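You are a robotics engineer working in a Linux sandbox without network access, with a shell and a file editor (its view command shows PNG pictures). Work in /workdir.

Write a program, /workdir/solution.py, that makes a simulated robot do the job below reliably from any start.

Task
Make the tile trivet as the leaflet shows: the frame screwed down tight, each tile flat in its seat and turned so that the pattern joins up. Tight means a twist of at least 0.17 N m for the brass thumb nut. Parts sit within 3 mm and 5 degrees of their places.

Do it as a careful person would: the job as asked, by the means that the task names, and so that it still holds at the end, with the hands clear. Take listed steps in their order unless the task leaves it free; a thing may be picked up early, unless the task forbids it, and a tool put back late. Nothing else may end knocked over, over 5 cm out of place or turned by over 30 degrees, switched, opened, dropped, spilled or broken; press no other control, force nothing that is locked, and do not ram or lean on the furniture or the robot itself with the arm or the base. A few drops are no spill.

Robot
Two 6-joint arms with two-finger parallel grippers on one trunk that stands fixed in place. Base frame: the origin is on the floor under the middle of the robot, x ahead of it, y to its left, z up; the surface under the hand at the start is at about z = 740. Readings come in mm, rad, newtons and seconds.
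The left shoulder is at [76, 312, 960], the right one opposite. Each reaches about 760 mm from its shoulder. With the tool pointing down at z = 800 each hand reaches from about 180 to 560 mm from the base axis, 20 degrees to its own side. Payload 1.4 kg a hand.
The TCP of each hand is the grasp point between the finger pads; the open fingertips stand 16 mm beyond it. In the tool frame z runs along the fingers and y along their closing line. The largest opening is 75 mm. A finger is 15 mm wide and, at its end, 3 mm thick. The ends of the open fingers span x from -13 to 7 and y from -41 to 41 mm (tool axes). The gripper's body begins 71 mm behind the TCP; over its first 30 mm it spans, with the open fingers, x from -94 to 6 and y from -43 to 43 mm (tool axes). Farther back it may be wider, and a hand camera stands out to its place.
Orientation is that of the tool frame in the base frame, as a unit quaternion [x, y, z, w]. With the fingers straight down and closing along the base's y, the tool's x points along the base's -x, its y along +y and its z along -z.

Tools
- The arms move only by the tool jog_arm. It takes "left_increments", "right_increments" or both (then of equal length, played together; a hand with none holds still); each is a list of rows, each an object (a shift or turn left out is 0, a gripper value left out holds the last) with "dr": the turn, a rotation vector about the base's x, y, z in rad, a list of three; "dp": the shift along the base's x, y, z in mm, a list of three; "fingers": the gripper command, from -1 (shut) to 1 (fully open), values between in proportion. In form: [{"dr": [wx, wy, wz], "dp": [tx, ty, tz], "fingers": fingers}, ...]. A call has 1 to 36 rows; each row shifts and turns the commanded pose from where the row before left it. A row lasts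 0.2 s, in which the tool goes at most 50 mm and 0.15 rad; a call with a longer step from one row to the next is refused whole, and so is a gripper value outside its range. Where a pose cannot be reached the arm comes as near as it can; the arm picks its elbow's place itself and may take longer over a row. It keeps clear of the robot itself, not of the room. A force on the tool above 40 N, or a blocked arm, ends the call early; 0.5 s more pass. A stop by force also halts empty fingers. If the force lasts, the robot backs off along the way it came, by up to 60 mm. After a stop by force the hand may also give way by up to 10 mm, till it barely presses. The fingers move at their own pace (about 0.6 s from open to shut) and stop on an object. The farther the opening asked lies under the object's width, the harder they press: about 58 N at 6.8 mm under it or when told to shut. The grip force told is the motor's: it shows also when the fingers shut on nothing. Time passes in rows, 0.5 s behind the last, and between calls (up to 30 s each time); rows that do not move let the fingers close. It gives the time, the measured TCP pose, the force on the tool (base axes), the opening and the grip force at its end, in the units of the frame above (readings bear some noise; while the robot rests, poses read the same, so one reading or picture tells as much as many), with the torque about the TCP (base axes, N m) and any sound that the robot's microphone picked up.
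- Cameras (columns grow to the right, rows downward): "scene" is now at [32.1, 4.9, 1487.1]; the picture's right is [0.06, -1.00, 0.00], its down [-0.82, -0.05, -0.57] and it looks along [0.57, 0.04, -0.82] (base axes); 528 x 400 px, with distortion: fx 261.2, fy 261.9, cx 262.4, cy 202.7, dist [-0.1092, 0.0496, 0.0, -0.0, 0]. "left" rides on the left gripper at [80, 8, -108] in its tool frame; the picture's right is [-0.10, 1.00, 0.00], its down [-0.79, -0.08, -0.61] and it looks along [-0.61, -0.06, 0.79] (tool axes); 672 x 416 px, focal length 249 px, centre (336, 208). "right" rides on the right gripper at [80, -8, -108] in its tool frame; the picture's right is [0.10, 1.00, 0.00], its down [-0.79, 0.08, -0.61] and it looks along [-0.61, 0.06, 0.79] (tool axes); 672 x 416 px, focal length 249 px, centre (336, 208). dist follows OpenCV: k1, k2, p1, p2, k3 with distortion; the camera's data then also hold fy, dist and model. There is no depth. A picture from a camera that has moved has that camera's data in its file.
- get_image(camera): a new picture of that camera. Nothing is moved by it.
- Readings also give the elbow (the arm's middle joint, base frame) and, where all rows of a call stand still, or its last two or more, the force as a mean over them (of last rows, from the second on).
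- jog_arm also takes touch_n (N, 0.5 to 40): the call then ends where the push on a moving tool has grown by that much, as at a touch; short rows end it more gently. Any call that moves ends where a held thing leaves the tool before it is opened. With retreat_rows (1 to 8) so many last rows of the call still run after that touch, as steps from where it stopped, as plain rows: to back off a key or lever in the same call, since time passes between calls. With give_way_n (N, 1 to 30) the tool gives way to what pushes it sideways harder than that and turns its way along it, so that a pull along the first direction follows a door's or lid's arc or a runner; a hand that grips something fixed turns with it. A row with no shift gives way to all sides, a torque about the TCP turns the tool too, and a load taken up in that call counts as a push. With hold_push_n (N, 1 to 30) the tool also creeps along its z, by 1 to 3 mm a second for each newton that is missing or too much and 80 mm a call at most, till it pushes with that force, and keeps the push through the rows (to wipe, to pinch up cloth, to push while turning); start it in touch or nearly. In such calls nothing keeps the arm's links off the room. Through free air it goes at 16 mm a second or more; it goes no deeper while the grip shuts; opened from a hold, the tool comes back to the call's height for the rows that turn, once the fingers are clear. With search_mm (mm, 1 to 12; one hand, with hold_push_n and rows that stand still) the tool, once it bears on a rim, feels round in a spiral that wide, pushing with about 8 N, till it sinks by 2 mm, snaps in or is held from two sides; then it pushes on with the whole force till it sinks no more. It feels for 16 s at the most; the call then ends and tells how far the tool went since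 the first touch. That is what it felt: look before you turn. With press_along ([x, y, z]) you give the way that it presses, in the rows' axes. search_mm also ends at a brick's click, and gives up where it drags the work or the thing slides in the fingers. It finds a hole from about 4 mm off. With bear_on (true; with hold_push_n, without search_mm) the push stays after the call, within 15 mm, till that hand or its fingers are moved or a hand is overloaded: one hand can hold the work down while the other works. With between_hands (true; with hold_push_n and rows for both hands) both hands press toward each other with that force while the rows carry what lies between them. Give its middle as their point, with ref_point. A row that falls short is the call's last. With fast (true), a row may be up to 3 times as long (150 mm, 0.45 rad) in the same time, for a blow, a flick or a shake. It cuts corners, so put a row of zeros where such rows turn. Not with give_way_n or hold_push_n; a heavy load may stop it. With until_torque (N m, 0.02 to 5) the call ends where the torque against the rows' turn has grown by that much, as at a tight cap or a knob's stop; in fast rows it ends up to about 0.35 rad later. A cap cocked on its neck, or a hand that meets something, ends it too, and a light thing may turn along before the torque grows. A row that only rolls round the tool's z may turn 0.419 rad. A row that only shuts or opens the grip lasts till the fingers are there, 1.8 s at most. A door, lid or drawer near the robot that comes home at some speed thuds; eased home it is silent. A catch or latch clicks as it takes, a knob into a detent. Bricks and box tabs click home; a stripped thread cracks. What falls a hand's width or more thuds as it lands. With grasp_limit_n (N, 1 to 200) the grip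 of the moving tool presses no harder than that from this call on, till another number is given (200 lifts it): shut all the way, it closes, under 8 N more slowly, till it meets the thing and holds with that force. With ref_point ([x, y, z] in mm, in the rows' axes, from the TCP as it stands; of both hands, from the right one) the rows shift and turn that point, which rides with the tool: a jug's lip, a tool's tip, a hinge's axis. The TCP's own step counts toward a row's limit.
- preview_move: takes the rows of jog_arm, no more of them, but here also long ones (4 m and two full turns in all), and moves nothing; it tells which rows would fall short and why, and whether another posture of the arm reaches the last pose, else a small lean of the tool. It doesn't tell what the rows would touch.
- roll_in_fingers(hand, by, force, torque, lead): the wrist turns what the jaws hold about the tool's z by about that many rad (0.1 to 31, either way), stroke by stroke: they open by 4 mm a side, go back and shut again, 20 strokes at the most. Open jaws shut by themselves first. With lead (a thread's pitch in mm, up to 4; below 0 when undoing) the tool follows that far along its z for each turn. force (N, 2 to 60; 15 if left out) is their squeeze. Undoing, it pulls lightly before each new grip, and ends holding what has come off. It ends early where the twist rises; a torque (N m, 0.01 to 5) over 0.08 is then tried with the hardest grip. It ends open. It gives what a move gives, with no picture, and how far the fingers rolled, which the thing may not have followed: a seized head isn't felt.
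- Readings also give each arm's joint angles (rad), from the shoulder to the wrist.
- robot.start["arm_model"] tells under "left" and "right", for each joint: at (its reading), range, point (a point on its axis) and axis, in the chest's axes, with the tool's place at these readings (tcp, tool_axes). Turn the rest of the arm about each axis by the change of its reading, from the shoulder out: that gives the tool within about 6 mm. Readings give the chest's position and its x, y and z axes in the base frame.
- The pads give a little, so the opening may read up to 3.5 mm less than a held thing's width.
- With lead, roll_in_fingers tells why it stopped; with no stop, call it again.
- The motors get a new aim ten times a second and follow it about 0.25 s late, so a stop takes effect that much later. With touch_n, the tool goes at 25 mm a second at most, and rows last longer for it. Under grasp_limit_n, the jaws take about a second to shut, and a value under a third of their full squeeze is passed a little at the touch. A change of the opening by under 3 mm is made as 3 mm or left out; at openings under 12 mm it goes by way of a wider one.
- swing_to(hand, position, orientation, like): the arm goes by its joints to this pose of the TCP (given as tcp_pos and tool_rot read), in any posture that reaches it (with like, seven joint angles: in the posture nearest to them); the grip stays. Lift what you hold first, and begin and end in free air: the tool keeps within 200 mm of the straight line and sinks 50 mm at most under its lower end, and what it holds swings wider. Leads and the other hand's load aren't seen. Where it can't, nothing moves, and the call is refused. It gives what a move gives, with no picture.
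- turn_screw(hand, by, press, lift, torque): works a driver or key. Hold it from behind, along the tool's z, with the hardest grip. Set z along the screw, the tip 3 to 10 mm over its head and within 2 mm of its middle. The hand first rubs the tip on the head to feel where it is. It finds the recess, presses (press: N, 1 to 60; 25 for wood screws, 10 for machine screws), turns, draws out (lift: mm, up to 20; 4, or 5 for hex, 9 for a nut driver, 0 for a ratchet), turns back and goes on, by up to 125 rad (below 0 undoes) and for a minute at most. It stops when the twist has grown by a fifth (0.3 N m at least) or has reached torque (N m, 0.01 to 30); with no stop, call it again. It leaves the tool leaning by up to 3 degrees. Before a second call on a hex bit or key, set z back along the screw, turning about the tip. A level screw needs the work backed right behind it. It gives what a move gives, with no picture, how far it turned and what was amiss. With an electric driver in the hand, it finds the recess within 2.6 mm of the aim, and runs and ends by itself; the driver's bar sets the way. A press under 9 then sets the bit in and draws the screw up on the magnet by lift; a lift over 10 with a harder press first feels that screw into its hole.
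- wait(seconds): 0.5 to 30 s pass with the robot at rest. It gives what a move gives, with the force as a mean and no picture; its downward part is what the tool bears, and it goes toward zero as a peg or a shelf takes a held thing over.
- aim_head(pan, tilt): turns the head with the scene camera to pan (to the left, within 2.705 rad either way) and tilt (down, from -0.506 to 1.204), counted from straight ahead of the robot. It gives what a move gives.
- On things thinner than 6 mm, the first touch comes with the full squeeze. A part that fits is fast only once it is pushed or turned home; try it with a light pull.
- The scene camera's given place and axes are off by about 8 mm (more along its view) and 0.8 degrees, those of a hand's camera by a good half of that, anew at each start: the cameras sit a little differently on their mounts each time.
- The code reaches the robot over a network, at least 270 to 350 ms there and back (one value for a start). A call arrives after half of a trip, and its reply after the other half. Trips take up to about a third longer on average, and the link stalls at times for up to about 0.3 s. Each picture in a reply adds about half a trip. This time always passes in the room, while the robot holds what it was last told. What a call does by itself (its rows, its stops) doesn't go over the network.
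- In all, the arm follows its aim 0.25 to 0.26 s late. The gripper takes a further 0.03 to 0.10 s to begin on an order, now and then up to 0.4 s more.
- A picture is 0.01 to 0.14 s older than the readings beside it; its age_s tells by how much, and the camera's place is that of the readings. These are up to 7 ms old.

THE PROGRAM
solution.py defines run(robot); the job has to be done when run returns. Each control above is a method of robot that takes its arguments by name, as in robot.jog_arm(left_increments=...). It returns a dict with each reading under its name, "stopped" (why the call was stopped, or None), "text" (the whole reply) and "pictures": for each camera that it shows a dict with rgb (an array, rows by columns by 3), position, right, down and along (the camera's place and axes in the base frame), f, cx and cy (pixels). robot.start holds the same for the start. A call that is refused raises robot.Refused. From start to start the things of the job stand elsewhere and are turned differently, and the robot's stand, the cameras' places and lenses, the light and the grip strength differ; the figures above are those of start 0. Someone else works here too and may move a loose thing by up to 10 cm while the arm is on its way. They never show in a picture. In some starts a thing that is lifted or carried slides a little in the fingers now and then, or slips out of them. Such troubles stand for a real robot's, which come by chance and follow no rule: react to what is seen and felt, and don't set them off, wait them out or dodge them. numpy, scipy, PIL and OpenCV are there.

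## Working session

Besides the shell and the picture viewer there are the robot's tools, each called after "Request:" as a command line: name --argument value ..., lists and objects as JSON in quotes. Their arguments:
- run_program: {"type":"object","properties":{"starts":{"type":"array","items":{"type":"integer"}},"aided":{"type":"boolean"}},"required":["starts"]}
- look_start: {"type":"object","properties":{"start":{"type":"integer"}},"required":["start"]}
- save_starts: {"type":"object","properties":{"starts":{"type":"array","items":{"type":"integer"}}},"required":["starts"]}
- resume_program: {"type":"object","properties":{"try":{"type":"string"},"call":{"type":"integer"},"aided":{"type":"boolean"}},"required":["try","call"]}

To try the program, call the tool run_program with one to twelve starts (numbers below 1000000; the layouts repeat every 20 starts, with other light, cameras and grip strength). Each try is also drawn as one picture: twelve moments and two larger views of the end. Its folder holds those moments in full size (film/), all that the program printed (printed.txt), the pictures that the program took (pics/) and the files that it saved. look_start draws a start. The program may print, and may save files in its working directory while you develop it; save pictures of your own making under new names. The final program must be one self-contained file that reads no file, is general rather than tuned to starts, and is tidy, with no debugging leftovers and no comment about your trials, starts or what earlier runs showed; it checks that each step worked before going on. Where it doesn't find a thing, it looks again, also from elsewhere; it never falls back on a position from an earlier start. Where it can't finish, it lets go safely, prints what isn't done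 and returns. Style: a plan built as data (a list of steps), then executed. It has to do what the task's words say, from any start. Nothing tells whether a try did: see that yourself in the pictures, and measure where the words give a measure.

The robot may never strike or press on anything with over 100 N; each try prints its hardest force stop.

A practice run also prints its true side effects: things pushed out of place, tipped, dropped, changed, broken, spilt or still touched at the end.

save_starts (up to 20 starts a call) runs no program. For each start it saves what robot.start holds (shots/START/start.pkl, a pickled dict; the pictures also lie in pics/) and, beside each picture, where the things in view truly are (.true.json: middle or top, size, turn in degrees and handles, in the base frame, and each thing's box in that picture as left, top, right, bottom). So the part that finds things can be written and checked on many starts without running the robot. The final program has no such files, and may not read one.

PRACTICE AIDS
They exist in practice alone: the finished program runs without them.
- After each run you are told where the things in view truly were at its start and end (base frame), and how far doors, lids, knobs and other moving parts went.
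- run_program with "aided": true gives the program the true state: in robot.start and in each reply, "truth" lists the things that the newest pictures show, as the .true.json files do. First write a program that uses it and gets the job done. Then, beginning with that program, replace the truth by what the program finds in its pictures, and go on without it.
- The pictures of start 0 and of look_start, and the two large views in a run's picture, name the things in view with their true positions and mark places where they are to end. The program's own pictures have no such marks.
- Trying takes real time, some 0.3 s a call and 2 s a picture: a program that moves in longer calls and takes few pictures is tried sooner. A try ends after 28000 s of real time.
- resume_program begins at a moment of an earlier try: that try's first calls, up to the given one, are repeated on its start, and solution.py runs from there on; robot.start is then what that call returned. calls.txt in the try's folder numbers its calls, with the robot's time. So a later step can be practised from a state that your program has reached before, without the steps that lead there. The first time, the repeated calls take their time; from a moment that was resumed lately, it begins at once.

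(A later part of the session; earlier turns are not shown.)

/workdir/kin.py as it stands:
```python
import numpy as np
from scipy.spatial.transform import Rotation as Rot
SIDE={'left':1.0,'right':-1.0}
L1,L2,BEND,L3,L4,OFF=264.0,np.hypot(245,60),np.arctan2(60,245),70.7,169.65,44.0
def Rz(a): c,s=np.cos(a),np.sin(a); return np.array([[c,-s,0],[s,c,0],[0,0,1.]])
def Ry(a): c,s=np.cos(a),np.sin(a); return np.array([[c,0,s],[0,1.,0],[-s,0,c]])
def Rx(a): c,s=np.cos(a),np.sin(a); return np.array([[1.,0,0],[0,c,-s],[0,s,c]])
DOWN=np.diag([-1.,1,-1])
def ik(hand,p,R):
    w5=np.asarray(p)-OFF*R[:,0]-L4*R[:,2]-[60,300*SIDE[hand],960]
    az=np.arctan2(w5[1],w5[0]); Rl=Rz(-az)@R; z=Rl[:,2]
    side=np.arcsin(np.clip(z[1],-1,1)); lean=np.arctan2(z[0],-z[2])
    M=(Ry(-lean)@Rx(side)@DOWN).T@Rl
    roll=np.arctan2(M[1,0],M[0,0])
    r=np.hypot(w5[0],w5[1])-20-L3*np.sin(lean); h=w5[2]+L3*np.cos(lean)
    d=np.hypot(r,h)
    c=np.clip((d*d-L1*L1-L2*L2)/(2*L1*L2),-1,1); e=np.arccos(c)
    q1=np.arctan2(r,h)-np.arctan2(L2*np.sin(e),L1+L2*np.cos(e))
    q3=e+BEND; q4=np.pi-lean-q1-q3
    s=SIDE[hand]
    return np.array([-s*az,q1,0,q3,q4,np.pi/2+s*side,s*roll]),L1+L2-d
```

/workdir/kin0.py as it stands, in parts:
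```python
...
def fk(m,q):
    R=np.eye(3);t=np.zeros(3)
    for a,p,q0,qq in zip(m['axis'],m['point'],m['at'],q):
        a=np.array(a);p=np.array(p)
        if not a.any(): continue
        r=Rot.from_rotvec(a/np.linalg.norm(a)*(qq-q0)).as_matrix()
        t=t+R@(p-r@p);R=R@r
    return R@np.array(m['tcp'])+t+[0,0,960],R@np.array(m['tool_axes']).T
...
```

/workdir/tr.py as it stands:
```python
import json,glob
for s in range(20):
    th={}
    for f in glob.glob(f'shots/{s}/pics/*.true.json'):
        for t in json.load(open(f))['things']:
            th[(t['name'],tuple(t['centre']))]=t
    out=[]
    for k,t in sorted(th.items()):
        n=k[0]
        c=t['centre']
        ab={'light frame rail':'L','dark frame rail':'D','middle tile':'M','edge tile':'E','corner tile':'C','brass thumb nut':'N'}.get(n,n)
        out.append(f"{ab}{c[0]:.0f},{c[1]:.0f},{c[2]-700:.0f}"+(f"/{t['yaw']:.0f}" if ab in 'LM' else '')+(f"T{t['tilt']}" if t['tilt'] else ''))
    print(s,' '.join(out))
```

```bash
cd /workdir; sed -i 's/np.pi\/2+s\*side,s\*roll/np.pi\/2+s*side,-s*roll/' kin.py; cat > exlib.py <<'E'
import pickle
np.set_printoptions(precision=2,suppress=True,linewidth=170)
def tool(az,lean,roll=0.):
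    return Rz(np.radians(az))@Ry(-np.radians(lean))@DOWN@Rz(np.radians(roll))
def radial(hand,p):
    return np.degrees(np.arctan2(p[1]-300*SIDE[hand],p[0]-60))
class X:
    def __init__(s,robot):
        s.r=robot; s.log=[]; s.last=robot.start; s.cmd={}
        for h in SIDE: s.cmd[h]=s.meas(h)
    def meas(s,h): return np.array(s.last[h+'_tcp_pos']),Rot.from_quat(s.last[h+'_tool_rot']).as_matrix()
    def call(s,name,**k):
        o=getattr(s.r,name)(**k); s.log.append((name,k,o))
        if 'left_tcp_pos' in o: s.last=o
        return o
    def go(s,h,p,R,fingers=None,step=30,astep=.12,still=2,**k):
        p0,R0=s.cmd[h]; p=np.array(p,float); dr=Rot.from_matrix(R@R0.T).as_rotvec()
        n=max(1,int(np.ceil(max(np.linalg.norm(p-p0)/step,np.linalg.norm(dr)/astep))))
        rows=[{'dp':((p-p0)/n).tolist(),'dr':(dr/n).tolist()} for i in range(n)]+[{'dp':[0,0,0]}]*still
        if fingers is not None: rows[0]=dict(rows[0],fingers=fingers)
        for i in range(0,len(rows),36): o=s.call('jog_arm',**{h+'_increments':rows[i:i+36]},**k)
        s.cmd[h]=(p,R); pm,Rm=s.meas(h)
        print(h,o['time_s'],'cmd',p,'err',pm-p,np.degrees(Rot.from_matrix(Rm@R.T).as_rotvec()),'F',o[h+'_contact_force'],o[h+'_wrist_torque'],'slack %.0f'%ik(h,p,R)[1],o['stopped'],list(o['pictures']))
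        return o
    def pic(s,c,name=None):
        o=s.call('get_image',camera=c); return o
    def save(s): pickle.dump(s.log,open('log.pkl','wb'))
E
cat > ex1.py <<'E'
def run(robot):
    x=X(robot)
    print(robot.start.keys())
    o=x.go('left',[400,150,950],tool(-20,20)); print(o['text']); print(o.keys())
    o=x.pic('left'); print(o['text'],o.keys())
    x.go('left',[400,150,950],tool(-20,20))
    x.go('left',[400,150,950],tool(-20,20))
    x.go('left',[600,80,1010],tool(-15,65)); x.pic('left')
    x.go('left',[660,40,1000],tool(-10,70)); x.pic('left')
    x.go('left',[680,140,1030],tool(-10,70)); x.pic('left')
    x.go('left',[680,-20,940],tool(-20,65)); x.pic('left')
    x.go('left',[680,120,920],tool(-10,65)); x.pic('left')
    x.go('left',[600,60,880],tool(-15,30)); x.pic('left')
    x.go('left',[560,60,840],tool(-15,25)); x.pic('left')
    x.go('left',[470,130,820],tool(-15,5)); x.pic('left')
    x.go('left',[470,200,820],tool(-15,5)); x.pic('left')
    x.go('left',[500,330,820],tool(0,5)); x.pic('left')
    x.go('left',[300,450,950],tool(0,0)); x.pic('left')
    x.go('right',[520,-200,900],tool(10,20)); x.pic('right')
    x.go('right',[440,-170,810],tool(10,0)); x.pic('right')
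    x.go('right',[470,-100,810],tool(10,10,70)); x.pic('right')
    x.go('right',[441,-407,800],tool(0,0)); x.pic('right')
    x.go('right',[441,-407,800],tool(0,0),fingers=-1,still=5); x.pic('right')
    x.go('right',[300,-450,950],tool(0,0),fingers=1); 
    o=x.call('preview_move',right_increments=[{'dp':[300,400,-150]}]); print(o['text'])
    x.save()
E
cat kin.py exlib.py ex1.py > solution.py
```

```text
(no output)
```

Request:
run_program --starts '[0]' --aided true

```text
start 0: the program ran to its end; ended at 58 s after 38 calls; force stops 0; side effects: none; picture: runs/003_start0/film.png
truly, at the start (base frame, mm): light frame rail middle [533.0, -143.0, 760.0], turned 0.0 degrees; light frame rail middle [533.0, -255.0, 760.0], turned 0.0 degrees; dark frame rail middle [533.0, -199.0, 760.0], turned 0.0 degrees; dark frame rail middle [533.0, -311.0, 760.0], turned 0.0 degrees; middle tile middle [466.0, 195.0, 754.0], turned 91.0 degrees; edge tile middle [364.0, 341.0, 746.0], turned -4.0 degrees; edge tile middle [505.0, 303.0, 754.0], turned -94.0 degrees; edge tile middle [530.0, 208.0, 754.0], turned -178.0 degrees; edge tile middle [631.0, 179.0, 754.0], turned -75.0 degrees; corner tile middle [528.0, 480.0, 752.0], turned -139.0 degrees; corner tile middle [490.0, 392.0, 754.0], turned -80.0 degrees; corner tile middle [691.0, 287.0, 754.0], turned 180.0 degrees; corner tile middle [574.0, 368.0, 754.0], turned -9.0 degrees; brass thumb nut middle [441.0, -407.0, 756.0], turned -55.0 degrees; brass thumb nut middle [512.0, -416.0, 756.0], turned 60.0 degrees; brass thumb nut middle [590.0, -398.0, 756.0], turned 38.0 degrees
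truly, at the end (base frame, mm): light frame rail middle [533.0, -143.0, 760.0], turned 0.0 degrees; light frame rail middle [533.0, -255.0, 760.0], turned 0.0 degrees; dark frame rail middle [533.0, -199.0, 760.0], turned 0.0 degrees; dark frame rail middle [533.0, -311.0, 760.0], turned 0.0 degrees; middle tile middle [466.0, 195.0, 754.0], turned 91.0 degrees; edge tile middle [364.0, 341.0, 746.0], turned -4.0 degrees; edge tile middle [505.0, 303.0, 754.0], turned -94.0 degrees; edge tile middle [530.0, 208.0, 754.0], turned -178.0 degrees; edge tile middle [631.0, 179.0, 754.0], turned -75.0 degrees; corner tile middle [528.0, 480.0, 752.0], turned -139.0 degrees; corner tile middle [490.0, 392.0, 754.0], turned -80.0 degrees; corner tile middle [691.0, 287.0, 754.0], turned 180.0 degrees; corner tile middle [574.0, 368.0, 754.0], turned -9.0 degrees; brass thumb nut middle [441.0, -407.0, 756.0], turned -55.0 degrees; brass thumb nut middle [512.0, -416.0, 756.0], turned 60.0 degrees; brass thumb nut middle [590.0, -398.0, 756.0], turned 38.0 degrees
. 950.] err [-11.5   3.8   1. ] [ 0.23  1.59 -0.95] F [-2.8, 1.7, -0.5] [0.03, 0.07, -0.03] slack 129 None []
left 10.1 cmd [ 600.   80. 1010.] err [-8.6  3.8 -3.3] [ 0.57  1.91 -0.47] F [-4.9, 2.2, -1.0] [0.0, 0.09, 0.0] slack 104 None []
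left 12.4 cmd [ 660.   40. 1000.] err [-8.2  4.3 -0.3] [ 1.4   1.41 -1.02] F [-3.8, 2.7, -0.1] [0.05, 0.05, -0.03] slack 57 None []
left 14.9 cmd [ 680.  140. 1030.] err [  6.6   1.4 -14.5] [-0.16  0.6   1.31] F [4.8, -1.1, -0.5] [-0.01, -0.02, 0.07] slack 63 None []
left 18.0 cmd [680. -20. 940.] err [ 2.2 -0.9 14.2] [-0.5  -1.42 -1.07] F [-7.7, 4.1, -1.0] [-0.01, -0.06, -0.05] slack 21 None []
left 20.7 cmd [680. 120. 920.] err [ -2.6  -0.6 -27.3] [ 1.29  3.   -0.37] F [5.9, -1.3, -0.9] [0.02, 0.07, 0.0] slack 77 None []
left 23.7 cmd [600.  60. 880.] err [ 7.   3.5 10.5] [ 0.32 -2.27 -0.19] F [-6.8, 3.7, -1.7] [0.08, -0.09, -0.02] slack 4 None []
left 25.8 cmd [560.  60. 840.] err [ -9.   10.  -23.1] [ 2.89  3.34 -0.24] F [1.8, -0.5, -1.8] [0.05, -0.01, -0.06] slack 28 None []
left 28.3 cmd [470. 130. 820.] err [  2.7  -3.2 -15. ] [0.99 0.02 0.32] F [5.3, -2.1, -0.2] [0.01, -0.05, 0.07] slack 58 None []
left 30.6 cmd [470. 200. 820.] err [ -4.9   2.1 -12.7] [1.65 2.47 0.68] F [5.4, -1.5, -0.9] [0.07, 0.06, 0.05] slack 79 None []
left 33.3 cmd [500. 330. 820.] err [2.5 1.5 5.1] [ 1.11 -1.77  0.85] F [-5.2, -0.4, -0.3] [0.06, -0.07, 0.05] slack 61 None []
left 36.9 cmd [300. 450. 950.] err [ 8.5  0.7 -4.7] [ 1.03 -0.57  0.46] F [2.6, 0.1, 0.0] [0.08, -0.05, 0.05] slack 137 None []
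right 41.0 cmd [ 520. -200.  900.] err [-9.7 -0.4  5.1] [0.65 1.09 0.97] F [-4.7, -1.6, -0.5] [0.01, 0.06, 0.08] slack 68 None []
right 43.7 cmd [ 440. -170.  810.] err [9.  1.7 9.5] [ 1.04 -2.67  0.33] F [-1.9, -1.1, 0.7] [0.04, -0.06, 0.05] slack 82 None []
right 47.6 cmd [ 470. -100.  810.] err [ -6.4  -2.5 -12.6] [-0.1   2.91  0.59] F [4.3, 1.4, -0.7] [0.04, 0.08, 0.06] slack 106 None []
right 51.5 cmd [ 441. -407.  800.] err [4.7 1.4 5.8] [ 0.   -1.83 -0.8 ] F [-2.9, 1.3, 0.6] [0.02, -0.06, -0.04] slack 90 None []
right 54.4 cmd [ 441. -407.  800.] err [5.  1.  5.8] [ 0.   -1.83 -0.69] F [-1.9, 0.7, 0.6] [0.02, -0.03, -0.04] slack 90 None []
right 57.7 cmd [ 300. -450.  950.] err [ 9.5 -1.  -4. ] [-0.23 -1.15 -0.34] F [3.0, -0.1, 1.3] [-0.03, -0.03, -0.01] slack 137 None []
right hand would fall short: row 1 (row 1: joint 4 at its end (1 is at the shoulder); short by 140.0 mm and 0.0 rad; no clear posture reaches the last pose from here)
```

```bash
cd /workdir; ls runs/003_start0 runs/003_start0/pics; head -c 4000 runs/003_start0/printed.txt; head -5 runs/003_start0/calls.txt
```

```text
runs/003_start0:
calls.txt
film
film.png
log.pkl
pics
printed.txt
solution.py

runs/003_start0/pics:
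000_left.json
000_left.png
000_right.json
000_right.png
000_scene.json
000_scene.png
002_left.json
002_left.png
007_left.json
007_left.png
010_left.json
010_left.png
012_left.json
012_left.png
015_left.json
015_left.png
017_left.json
017_left.png
020_left.json
020_left.png
022_left.json
022_left.png
024_left.json
024_left.png
027_left.json
027_left.png
029_left.json
029_left.png
032_left.json
032_left.png
034_right.json
034_right.png
037_right.json
037_right.png
039_right.json
039_right.png
042_right.json
042_right.png
044_right.json
044_right.png
dict_keys(['stopped', 'text', 'time_s', 'left_tcp_pos', 'left_tool_rot', 'left_contact_force', 'left_wrist_torque', 'left_opening', 'left_finger_force', 'left_joint angles', 'left_elbow', 'right_tcp_pos', 'right_tool_rot', 'right_contact_force', 'right_wrist_torque', 'right_opening', 'right_finger_force', 'right_joint angles', 'right_elbow', 'chest position', 'chest axes', 'head pan, tilt', 'truth', 'pictures', 'arm_model'])
left 3.7 cmd [400. 150. 950.] err [-12.2   4.2   0.5] [ 0.2   1.82 -1.2 ] F [-4.1, 2.1, -0.6] [-0.01, 0.08, -0.07] slack 129 None []
time_s: 3.7
left_tcp_pos: [387.8, 154.2, 950.5]
left_tool_rot: [0.181, 0.971, -0.033, 0.155]
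left_contact_force: [-4.1, 2.1, -0.6]
left_mean force: [-3.11, 1.83, -1.52]
left_wrist_torque: [-0.01, 0.08, -0.07]
left_opening: 75.0
left_finger_force: 0.1
left_joint angles: [0.415, 0.208, 0.0, 1.707, 0.909, 1.578, 0.047]
left_elbow: [128.1, 269.9, 1217.8]
right_tcp_pos: [272.4, -439.8, 959.4]
right_tool_rot: [0.006, 1.0, 0.013, -0.015]
right_contact_force: [0.3, -0.7, -0.8]
right_mean force: [0.1, 0.22, -0.07]
right_wrist_torque: [0.03, 0.04, 0.01]
right_opening: 75.0
right_finger_force: 0.2
right_joint angles: [-0.504, 0.115, 0.0, 1.791, 1.274, 1.562, -0.492]
right_elbow: [104.1, -323.9, 1222.2]
left joints allow a turn about the tool's z of: [2.094, -2.094]
chest position: [-0.1, -0.0, 960.0]
chest axes: [[1.0, 0.0, 0.0], [0.0, 1.0, 0.0], [0.0, 0.0, 1.0]]
head pan, tilt: [0.063, 0.958]
dict_keys(['stopped', 'text', 'time_s', 'left_tcp_pos', 'left_tool_rot', 'left_contact_force', 'left_mean force', 'left_wrist_torque', 'left_opening', 'left_finger_force', 'left_joint angles', 'left_elbow', 'right_tcp_pos', 'right_tool_rot', 'right_contact_force', 'right_mean force', 'right_wrist_torque', 'right_opening', 'right_finger_force', 'right_joint angles', 'right_elbow', "left joints allow a turn about the tool's z of", 'chest position', 'chest axes', 'head pan, tilt', 'truth', 'pictures'])
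taken dict_keys(['stopped', 'text', 'taken', 'truth', 'pictures'])
left 5.8 cmd [400. 150. 950.] err [-11.8   4.    0.9] [ 0.25  1.7  -0.95] F [-3.4, 1.7, -1.3] [0.0, 0.06, -0.04] slack 129 None []
left 7.2 cmd [400. 150. 950.] err [-11.5   3.8   1. ] [ 0.23  1.59 -0.95] F [-2.8, 1.7, -0.5] [0.03, 0.07, -0.03] slack 129 None []
left 10.1 cmd [ 600.   80. 1010.] err [-8.6  3.8 -3.3] [ 0.57  1.91 -0.47] F [-4.9, 2.2, -1.0] [0.0, 0.09, 0.0] slack 104 None []
left 12.4 cmd [ 660.   40. 1000.] err [-8.2  4.3 -0.3] [ 1.4   1.41 -1.02] F [-3.8, 2.7, -0.1] [0.05, 0.05, -0.03] slack 57 None []
left 14.9 cmd [ 680.  140. 1030.] err [  6.6   1.4 -14.5] [-0.16  0.6   1.31] F [4.8, -1.1, -0.5] [-0.01, -0.02, 0.07] slack 63 None []
left 18.0 cmd [680. -20. 940.] err [ 2.2 -0.9 14.2] [-0.5  -1.42 -1.07] F [-7.7, 4.1, -1.0] [-0.01, -0.06, -0.05] slack 21 None []
left 20.7 cmd [680. 120. 920.] err [ -2.6  -0.6 -27.3] [ 1.29  3.   -0.37] F [5.9, -1.3, -0.9] [0.02, 0.07, 0.0] slack 77 None []
left 23.7 cmd [600.  60. 880.] err [ 7.   3.5 10.5] [ 0.32 -2.27 -0.19] F [-6.8, 3.7, -1.7] [0.08, -0.09, -0.02] slack 4 None []
left 25.8 cmd [560.  60. 840.] err [ -9.   10.  -23.1] [ 2.89  3.34 -0.24] F [1.8, -0.5, -1.8] [0.05, -0.01, -0.06] slack 28 None []
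left 28.3 cmd [470. 130. 820.] err [  2.7  -3.2 -15. ] [0.99 0.02 0.32] F [5.3, -2.1, -0.2] [0.01, -0.05, 0.07] slack 58 None []
left 30.6 cmd [470. 200. 820.] err [ -4.9   2.1 -12.7] [1.65 2.47 0.68] F [5.4, -1.5, -0.9] [0.07, 0.06, 0.05] slack 79 None []
left 33.3 cmd [500. 330. 820.] err [2.5 1.5 5.1] [ 1.11 -1.77  0.85] F [-5.2, -0.4, -0.3] [0.06, -0.07, 0.05] slack 61 None []
left 36.9 cmd [300. 450. 950.] err [ 8.5  0.7 -4.7] [ 1.03 -0.57  0.46] F [2.6, 0.1, 0.0] [0.08, -0.05, 0.05] slack 137 None []
right 41.0 cmd [ 520. -200.  900.] err [-9.7 -0.4  5.1] [0.65 1.09 0.97] F [-4.7, -1.6, -0.5] [0.01, 0.06, 0.08] slack 68 None []
right 43.7 cmd [ 440. -170.  810.] err [9.  1.7 9.5] [ 1.04 -2.67  0.33] F [-1.9, -1.1, 0.7] [0.04, -0.06, 0.05] slack 82 None []
right 47.6 cmd1 3.7 s jog_arm
2 4.0 s get_image
3 5.8 s jog_arm
4 7.2 s jog_arm
5 10.1 s jog_arm
```

```bash
cd /workdir; cat > mm.py <<'E'
import sys,cv2,numpy as np
# mm.py out cols scale files...
out,cols,sc=sys.argv[1],int(sys.argv[2]),float(sys.argv[3]); ims=[]
for f in sys.argv[4:]:
    crop=None
    if ':' in f: f,c=f.split(':'); crop=[int(v) for v in c.split(',')]
    im=cv2.imread(f)
    if crop: im=im[crop[1]:crop[3],crop[0]:crop[2]]
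    im=cv2.resize(im,None,fx=sc,fy=sc,interpolation=cv2.INTER_CUBIC if sc>1 else cv2.INTER_AREA)
    cv2.putText(im,f.split('/')[-1][:-4],(3,14),0,.5,(0,0,255),1); ims.append(im)
h=max(i.shape[0] for i in ims); w=max(i.shape[1] for i in ims)
ims=[np.pad(i,((0,h-i.shape[0]),(0,w-i.shape[1]),(0,0))) for i in ims]
while len(ims)%cols: ims.append(ims[0]*0)
cv2.imwrite(out,np.vstack([np.hstack(ims[i:i+cols]) for i in range(0,len(ims),cols)]))
E
P=runs/003_start0/pics; python3 mm.py v/a.png 2 1.0 $P/007_left.png $P/010_left.png $P/015_left.png $P/017_left.png $P/020_left.png $P/022_left.png
```

```text
(no output)
```

View /workdir/v/a.png

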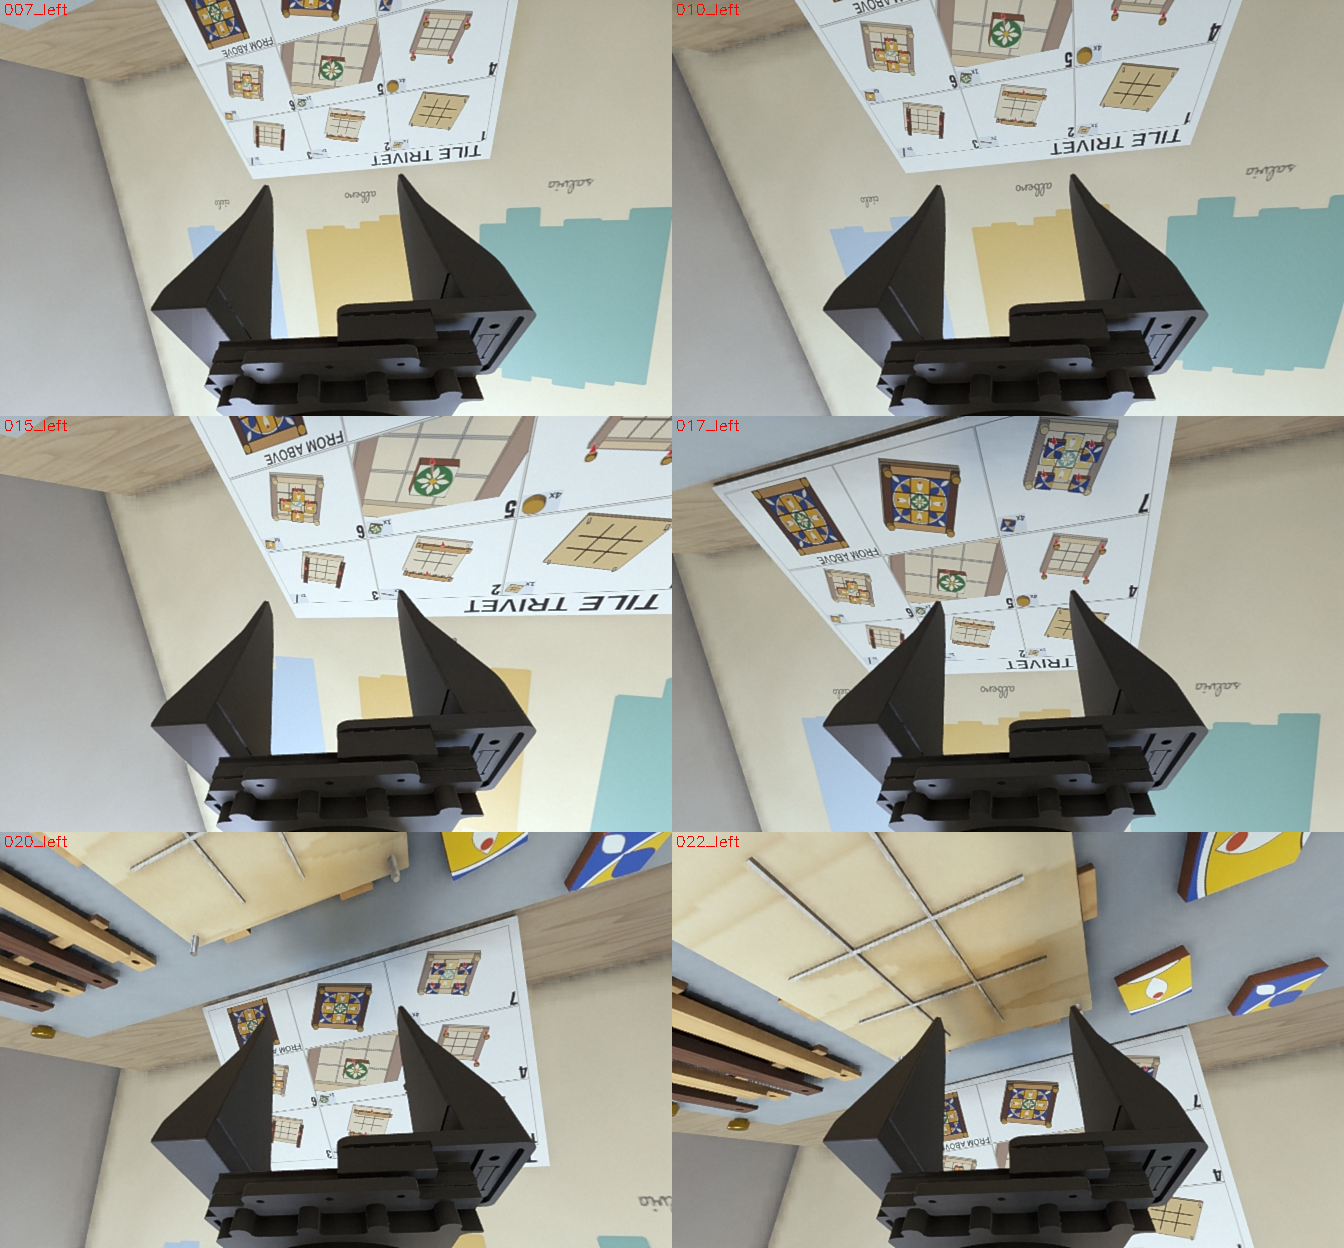

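```bash
cd /workdir; cat > t.py <<'E'
import cv2,numpy as np
P='runs/003_start0/pics/'
im=cv2.imread(P+'017_left.png')
# leaflet grid crossings in the picture
import json
c=json.load(open(P+'017_left.json'))
def rect(n,y0,y1,z0,z1,s):
    im=cv2.imread(P+n+'.png'); c=json.load(open(P+n+'.json'))
    Y,Z=np.meshgrid(np.arange(y0,y1,-1/s),np.arange(z1,z0,-1/s))
    X=765+(Z-745)*0.2
    d=np.stack([X,Y,Z],-1)-c['position']
    w=d@c['along']
    return cv2.remap(im,(d@c['right']/w*c['f']+c['cx']).astype('f4'),(d@c['down']/w*c['f']+c['cy']).astype('f4'),cv2.INTER_CUBIC)
a=rect('017_left',270,-190,730,860,3.4); b=rect('015_left',270,-190,815,1030,3.4)
cv2.imwrite('v/a.png',np.vstack([b,a]))
E
python3 t.py; P=runs/003_start0/pics; python3 mm.py v/b.png 2 1.0 $P/024_left.png $P/027_left.png $P/029_left.png $P/037_right.png $P/039_right.png $P/044_right.png
```

```text
(no output)
```

View /workdir/v/a.png

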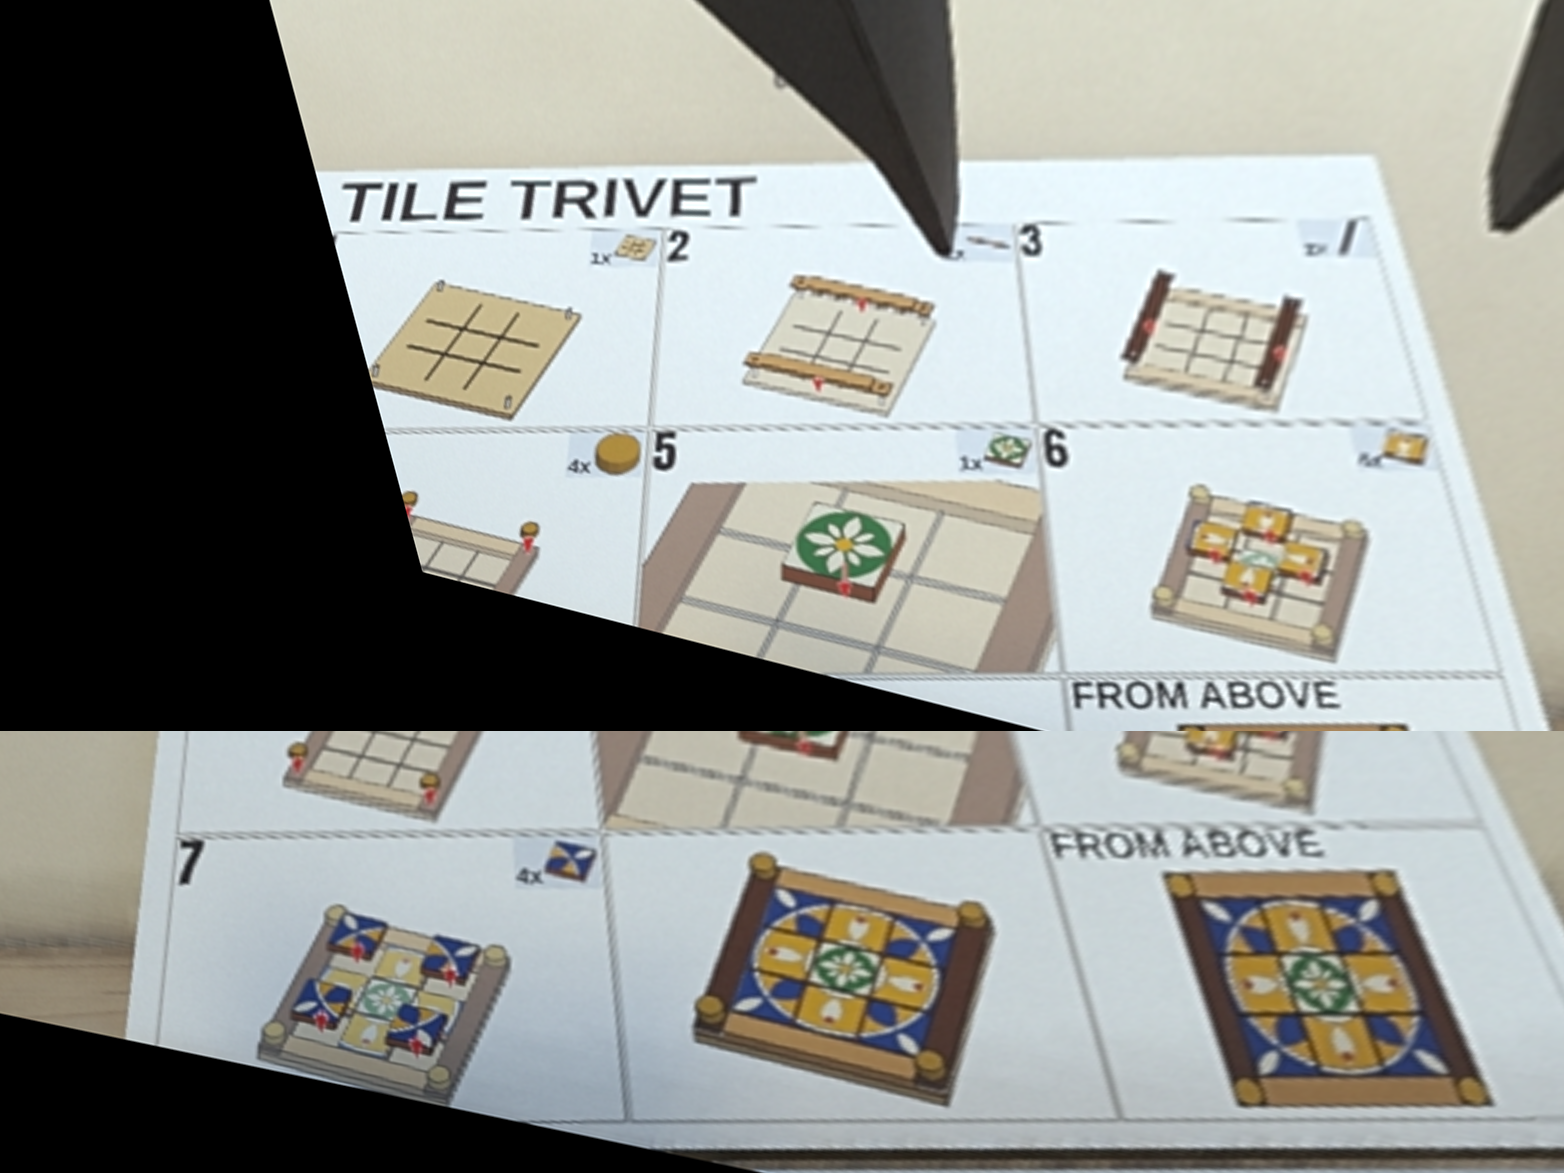

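View /workdir/v/b.png

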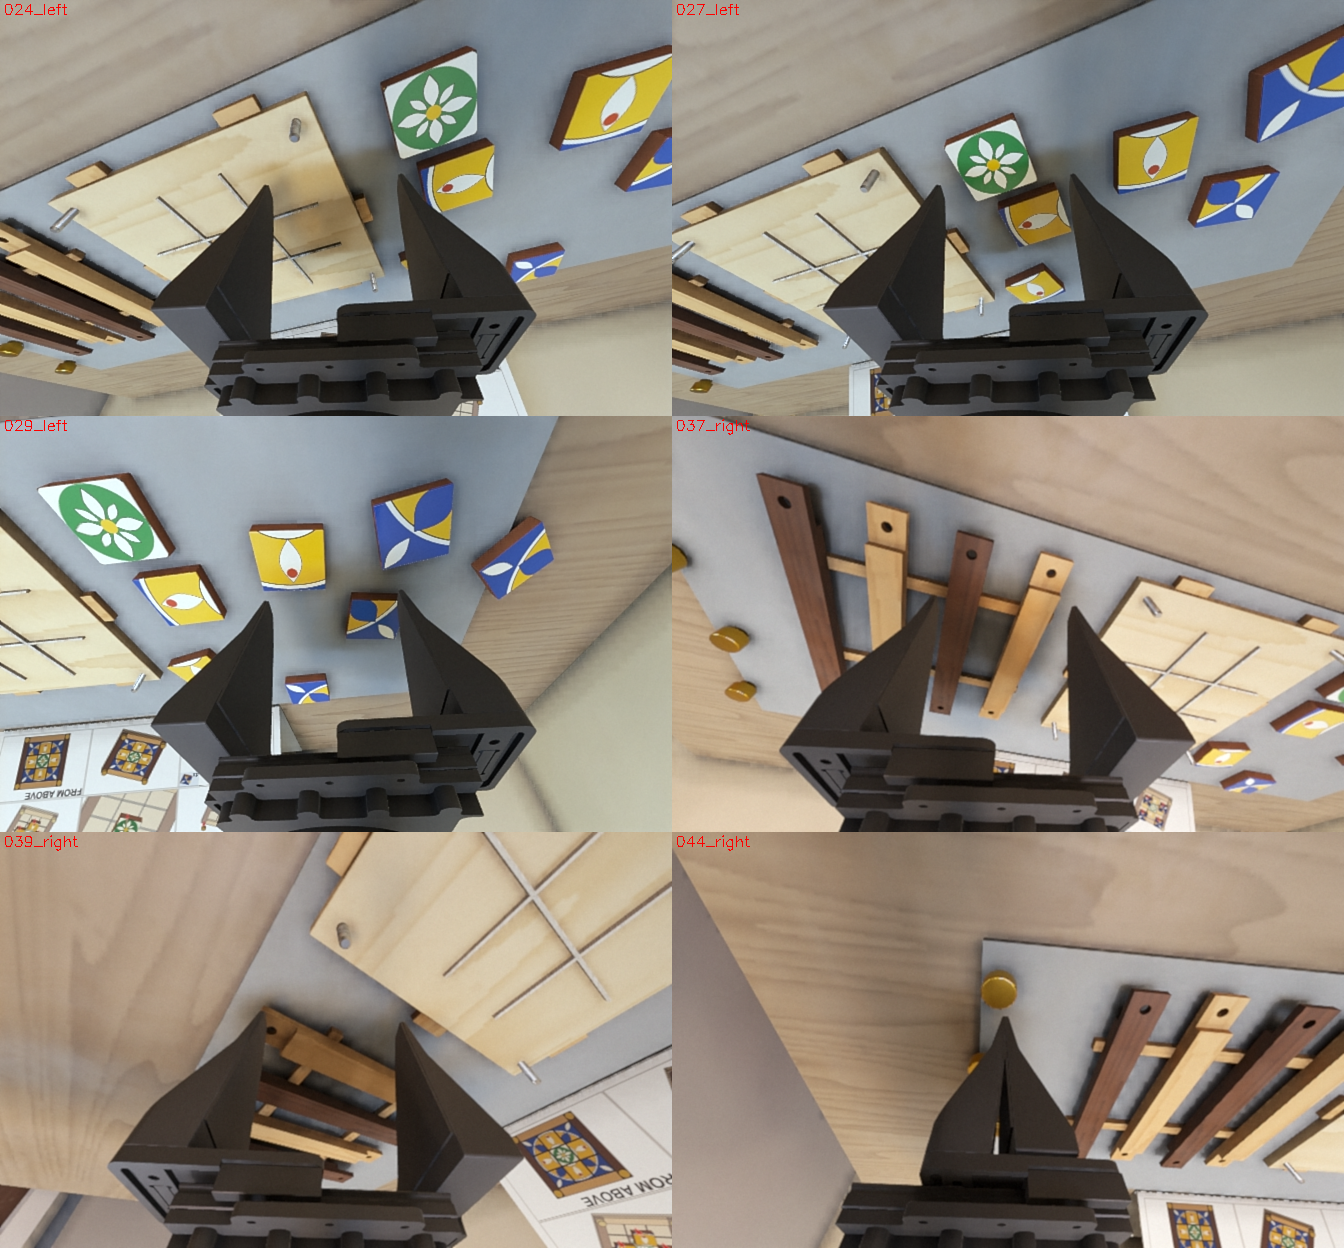

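```bash
cd /workdir
cat > t.py <<'E'
from kin0 import *; from kin import *
L=pickle.load(open('runs/003_start0/log.pkl','rb'))
d=pickle.load(open('shots/0/start.pkl','rb'))
np.set_printoptions(precision=2,suppress=True,linewidth=150)
for n,k,o in L:
    if n!='jog_arm': continue
    h='left' if 'left_increments' in k else 'right'
    q=o[h+'_joint angles']; p,R=fk(d['arm_model'][h],q)
    Rm=Rot.from_quat(o[h+'_tool_rot']).as_matrix()
    print(h,p-o[h+'_tcp_pos'],np.degrees(Rot.from_matrix(R@Rm.T).as_rotvec()),(ik(h,o[h+'_tcp_pos'],Rm)[0]-q)*1000)
m=d['arm_model']['left']
p,R=fk(m,[0,0,0,np.pi/2,np.pi/2,np.pi/2,0]);print(p,R)
p,R=fk(m,[0,0,0,np.pi/2,np.pi/2,np.pi/2,np.pi/2]);print(p)
p,R=fk(m,[0,0,0,np.pi/2,np.pi/2,np.pi,0]);print(p)
p,R=fk(m,[0,0,0,np.pi/2,np.pi/2,0,0]);print(p)
p,R=fk(m,[0,0,0,np.pi/2,0,np.pi/2,0]);print(p)
print(L[1][2]['taken'], L[1][2]['pictures']['left'].keys())
E
python3 t.py
```

```text
left [ 0.08  0.48 -0.43] [0.02 0.03 0.1 ] [ 1.08 -0.4   0.   -1.24  1.13 -0.32 -0.61]
left [-0.02  0.02 -0.26] [-0.02  0.02 -0.11] [ 0.16 -0.31  0.   -0.74  0.98  1.03  1.91]
left [0.17 0.01 0.21] [-0.04  0.02 -0.11] [ 0.57 -0.73  0.    1.64 -0.89  1.61  2.22]
left [ 0.28  0.17 -0.1 ] [-0.02 -0.07 -0.13] [ 1.96 -0.35  0.   -0.88  2.73  3.58  2.17]
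left [-0.06  0.33 -0.14] [-0.06 -0.02 -0.01] [ 2.25  1.31  0.   -3.16  2.77  2.48  0.2 ]
left [-0.4   0.07 -0.17] [0.05 0.11 0.01] [ 0.37  0.42  0.    0.27 -2.63  0.11  0.51]
left [-0.54 -0.49  0.05] [ 0.06  0.03 -0.14] [-0.19  0.62  0.   -0.37 -0.96  1.86  1.66]
left [0.37 0.4  0.83] [-0.   -0.03  0.07] [ 1.27  0.1   0.    2.79 -2.29  0.06  0.21]
left [0.23 0.09 0.15] [ 0.01 -0.05 -0.09] [ 0.75 -0.89  0.    1.95 -0.1   0.79  2.29]
left [-0.22 -0.32 -0.24] [ 0.06 -0.   -0.15] [-0.54 -0.62  0.    0.08  0.42 -0.24  2.4 ]
left [ 0.09  0.39 -0.46] [0.08 0.02 0.13] [ 0.53 -1.65  0.    0.89 -0.15 -1.35 -1.48]
left [-0.13  0.43 -0.09] [0.04 0.04 0.01] [ 0.59 -0.21  0.   -0.36 -0.13 -0.53  0.57]
left [ 0.42 -0.27  0.08] [-0.08 -0.09  0.04] [-0.13 -0.24  0.    0.65  1.17  1.36 -0.91]
left [ 0.07 -0.07 -0.06] [-0.11  0.04 -0.05] [ 0.28 -1.45  0.    1.33 -1.32  1.37  1.18]
right [-0.37  0.01 -0.71] [-0.02 -0.    0.07] [-0.23  1.    0.   -4.48  3.46 -0.06  1.07]
right [0.45 0.14 0.05] [ 0.06 -0.08  0.11] [ 0.16 -0.26  0.    0.8   1.16  0.66  2.  ]
right [-0.1   0.08 -0.23] [-0.13 -0.04  0.02] [-0.91 -0.29  0.   -0.15  0.4  -2.31 -0.29]
right [0.53 0.33 0.53] [-0.05 -0.01  0.  ] [-1.24 -0.42  0.    3.03 -2.11 -0.75 -1.12]
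right [ 0.02 -0.13  0.53] [-0.05 -0.01 -0.11] [ 0.23  0.95  0.    0.57 -1.   -0.8  -1.66]
right [ 0.45 -0.03 -0.03] [-0.02  0.08 -0.06] [-0.76 -2.61  0.    2.77 -1.18 -0.81 -1.71]
[ 280.97  300.07 1043.65] [[-1. -0. -0.]
 [-0.  1. -0.]
 [ 0. -0. -1.]]
[ 324.86  256.02 1043.65]
[ 280.97  466.32 1210.  ]
[ 280.99  133.72 1209.9 ]
[ 565.27  300.08 1239.94]
 dict_keys(['position', 'right', 'down', 'along', 'f', 'cx', 'cy', 'age_s', 'rgb'])
```

```bash
cd /workdir; sed -i 's/70.7,169.65/74.05,166.3/' kin.py; cat >> kin.py <<'E'
def fk6(hand,q):
    s=SIDE[hand]; az=-s*q[0]; f=q[1]+q[3]-BEND; lean=np.pi-q[1]-q[3]-q[4]
    r=20+L1*np.sin(q[1])+L2*np.sin(f)+L3*np.sin(lean); h=L1*np.cos(q[1])+L2*np.cos(f)-L3*np.cos(lean)
    R=Rz(az)@Ry(-lean)@Rx(s*(q[5]-np.pi/2))@DOWN@Rz(-s*q[6])
    return np.array([60+r*np.cos(az),300*s+r*np.sin(az),960+h])+OFF*R[:,0]+L4*R[:,2],R
E
cat > ex2.py <<'E'
def run(robot):
    x=X(robot); rec=[]
    def goq(h,q,pic=False,**k):
        p,R=fk6(h,q); o=x.go(h,p,R,**k)
        if pic: x.pic(h)
        rec.append((h,q.copy(),x.last,x.log[-1][2]['pictures'].get(h) if pic else None))
    for h,p,R in [('left',[520,90,850],tool(-25,15)),('right',[470,-20,850],tool(30,10,30))]:
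        x.go(h,np.array(p)+[-30,0,80],R)
        q0=ik(h,p,R)[0]; goq(h,q0,True)
        d=np.array([1,-1,0,1,1,1,1])*np.radians(.25)
        k=0
        for i,st in enumerate([1]*14+[-1]*24+[1]*20+[-1]*10):
            k+=st; goq(h,q0+d*k,pic=(i%4==1),still=0)
        for j in [0,1,3,4,5,6]:
            for a in [4,0,-4,0]:
                q=q0.copy(); q[j]+=np.radians(a)*(-1 if j==1 else 1)*(.7 if j in(1,3) else 1); goq(h,q,True,still=1)
        x.go(h,[300,450*SIDE[h],950],tool(0,0))
    pickle.dump(rec,open('rec.pkl','wb'))
E
cat kin.py exlib.py ex2.py > solution.py; python3 -c "
from kin import *
q=np.array([.3,.5,0,1.2,.9,1.2,.7])
for h in SIDE: print(ik(h,*fk6(h,q)))"
```

```text
(array([0.3, 0.5, 0. , 1.2, 0.9, 1.2, 0.7]), np.float64(58.285166729010086))
(array([0.3, 0.5, 0. , 1.2, 0.9, 1.2, 0.7]), np.float64(58.285166729010086))
```

Request:
run_program --starts '[0]'

```text
start 0: the program ran to its end; ended at 267 s after 274 calls; force stops 0; side effects: none; picture: runs/004_start0/film.png
truly, at the start (base frame, mm): light frame rail middle [533.0, -143.0, 760.0], turned 0.0 degrees; light frame rail middle [533.0, -255.0, 760.0], turned 0.0 degrees; dark frame rail middle [533.0, -199.0, 760.0], turned 0.0 degrees; dark frame rail middle [533.0, -311.0, 760.0], turned 0.0 degrees; middle tile middle [466.0, 195.0, 754.0], turned 91.0 degrees; edge tile middle [364.0, 341.0, 746.0], turned -4.0 degrees; edge tile middle [505.0, 303.0, 754.0], turned -94.0 degrees; edge tile middle [530.0, 208.0, 754.0], turned -178.0 degrees; edge tile middle [631.0, 179.0, 754.0], turned -75.0 degrees; corner tile middle [528.0, 480.0, 752.0], turned -139.0 degrees; corner tile middle [490.0, 392.0, 754.0], turned -80.0 degrees; corner tile middle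 [691.0, 287.0, 754.0], turned 180.0 degrees; corner tile middle [574.0, 368.0, 754.0], turned -9.0 degrees; brass thumb nut middle [441.0, -407.0, 756.0], turned -55.0 degrees; brass thumb nut middle [512.0, -416.0, 756.0], turned 60.0 degrees; brass thumb nut middle [590.0, -398.0, 756.0], turned 38.0 degrees
truly, at the end (base frame, mm): light frame rail middle [533.0, -143.0, 760.0], turned 0.0 degrees; light frame rail middle [533.0, -255.0, 760.0], turned 0.0 degrees; dark frame rail middle [533.0, -199.0, 760.0], turned 0.0 degrees; dark frame rail middle [533.0, -311.0, 760.0], turned 0.0 degrees; middle tile middle [466.0, 195.0, 754.0], turned 91.0 degrees; edge tile middle [364.0, 341.0, 746.0], turned -4.0 degrees; edge tile middle [505.0, 303.0, 754.0], turned -94.0 degrees; edge tile middle [530.0, 208.0, 754.0], turned -178.0 degrees; edge tile middle [631.0, 179.0, 754.0], turned -75.0 degrees; corner tile middle [528.0, 480.0, 752.0], turned -139.0 degrees; corner tile middle [490.0, 392.0, 754.0], turned -80.0 degrees; corner tile middle [691.0, 287.0, 754.0], turned 180.0 degrees; corner tile middle [574.0, 368.0, 754.0], turned -9.0 degrees; brass thumb nut middle [441.0, -407.0, 756.0], turned -55.0 degrees; brass thumb nut middle [512.0, -416.0, 756.0], turned 60.0 degrees; brass thumb nut middle [590.0, -398.0, 756.0], turned 38.0 degrees
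0.85] F [-3.0, -2.1, 0.3] [-0.06, 0.03, -0.02] slack 27 None []
right 234.5 cmd [470. -20. 850.] err [ 0.8 -4.3 -5.3] [-1.15  0.55 -0.87] F [2.8, 2.1, 1.1] [-0.03, 0.0, -0.02] slack 27 None []
right 236.2 cmd [459.06 -26.77 837.76] err [-0.76 -4.83 -6.96] [-1.31  0.91 -0.74] F [1.0, 1.0, 0.3] [0.0, 0.01, -0.03] slack 31 None []
right 237.9 cmd [470. -20. 850.] err [ -6.3  -7.9 -12.6] [-1.96  1.93 -0.75] F [-2.9, -1.4, -0.5] [-0.03, 0.0, -0.04] slack 27 None []
right 239.6 cmd [480.42 -13.55 862.85] err [ -4.62  -7.45 -11.75] [-1.8   1.79 -0.87] F [-2.7, -1.2, -1.4] [-0.07, 0.02, -0.01] slack 23 None []
right 241.3 cmd [470. -20. 850.] err [-1.1 -4.6 -7. ] [-1.27  0.89 -0.75] F [4.3, 3.3, 0.5] [-0.05, 0.05, -0.06] slack 27 None []
right 243.0 cmd [455.56 -28.94 850.25] err [ 6.94  0.14 -7.45] [-0.11 -1.03 -0.73] F [1.9, 0.8, -0.8] [0.01, -0.09, -0.01] slack 27 None []
right 244.7 cmd [470. -20. 850.] err [-5.8 -8.2 -7.6] [-1.96  2.04 -0.75] F [-2.0, -1.4, -0.8] [-0.07, 0.05, -0.02] slack 27 None []
right 246.4 cmd [484.42 -11.07 850.93] err [-4.82 -7.43 -7.73] [-1.86  1.78 -0.77] F [2.6, 2.0, -1.2] [-0.09, 0.04, -0.05] slack 27 None []
right 248.1 cmd [470. -20. 850.] err [ 8.   0.1 -6.9] [ 0.11 -1.18 -0.85] F [3.7, 1.2, -0.2] [0.0, -0.04, 0.01] slack 27 None []
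right 249.8 cmd [476.31 -29.81 848.87] err [ 0.69  2.81 -6.57] [ 1.19  0.66 -0.33] F [-1.3, -0.7, -1.2] [0.09, -0.04, -0.01] slack 27 None []
right 251.5 cmd [470. -20. 850.] err [ 3.6 -3.6 -8.3] [-1.16 -0.37 -0.79] F [4.6, 3.2, 1.3] [-0.02, 0.01, -0.04] slack 27 None []
right 253.2 cmd [463.63 -10.35 851.93] err [ 3.47 -3.55 -8.53] [-1.12 -0.28 -0.78] F [0.6, 0.0, -1.5] [0.01, -0.04, -0.02] slack 27 None []
right 254.9 cmd [470. -20. 850.] err [-0.8  2.1 -7.4] [ 1.    1.1  -0.34] F [0.3, 0.0, -1.2] [0.09, -0.04, -0.05] slack 27 None []
right 256.7 cmd [470.09 -16.94 850.28] err [-0.39  0.64 -7.48] [0.52 0.74 0.85] F [-1.4, 0.6, -1.2] [0.09, 0.0, 0.02] slack 27 None []
right 258.4 cmd [470. -20. 850.] err [ 0.1  1.5 -7.1] [ 0.81  0.78 -0.94] F [1.0, 0.2, -0.4] [0.07, -0.01, -0.03] slack 27 None []
right 260.1 cmd [470.13 -23.06 849.75] err [-0.53  1.66 -6.95] [ 0.73  0.97 -0.8 ] F [-0.1, -0.1, -0.4] [0.06, -0.01, -0.01] slack 27 None []
right 261.8 cmd [470. -20. 850.] err [-0.1  0.4 -6.8] [0.43 0.69 1.1 ] F [0.9, 0.9, -0.9] [0.07, -0.01, 0.06] slack 27 None []
right 266.7 cmd [ 300. -450.  950.] err [  2.8   1.3 -10. ] [ 0.57  0.23 -0.57] F [-0.5, 1.2, -1.7] [-0.01, -0.05, -0.05] slack 137 None []
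```

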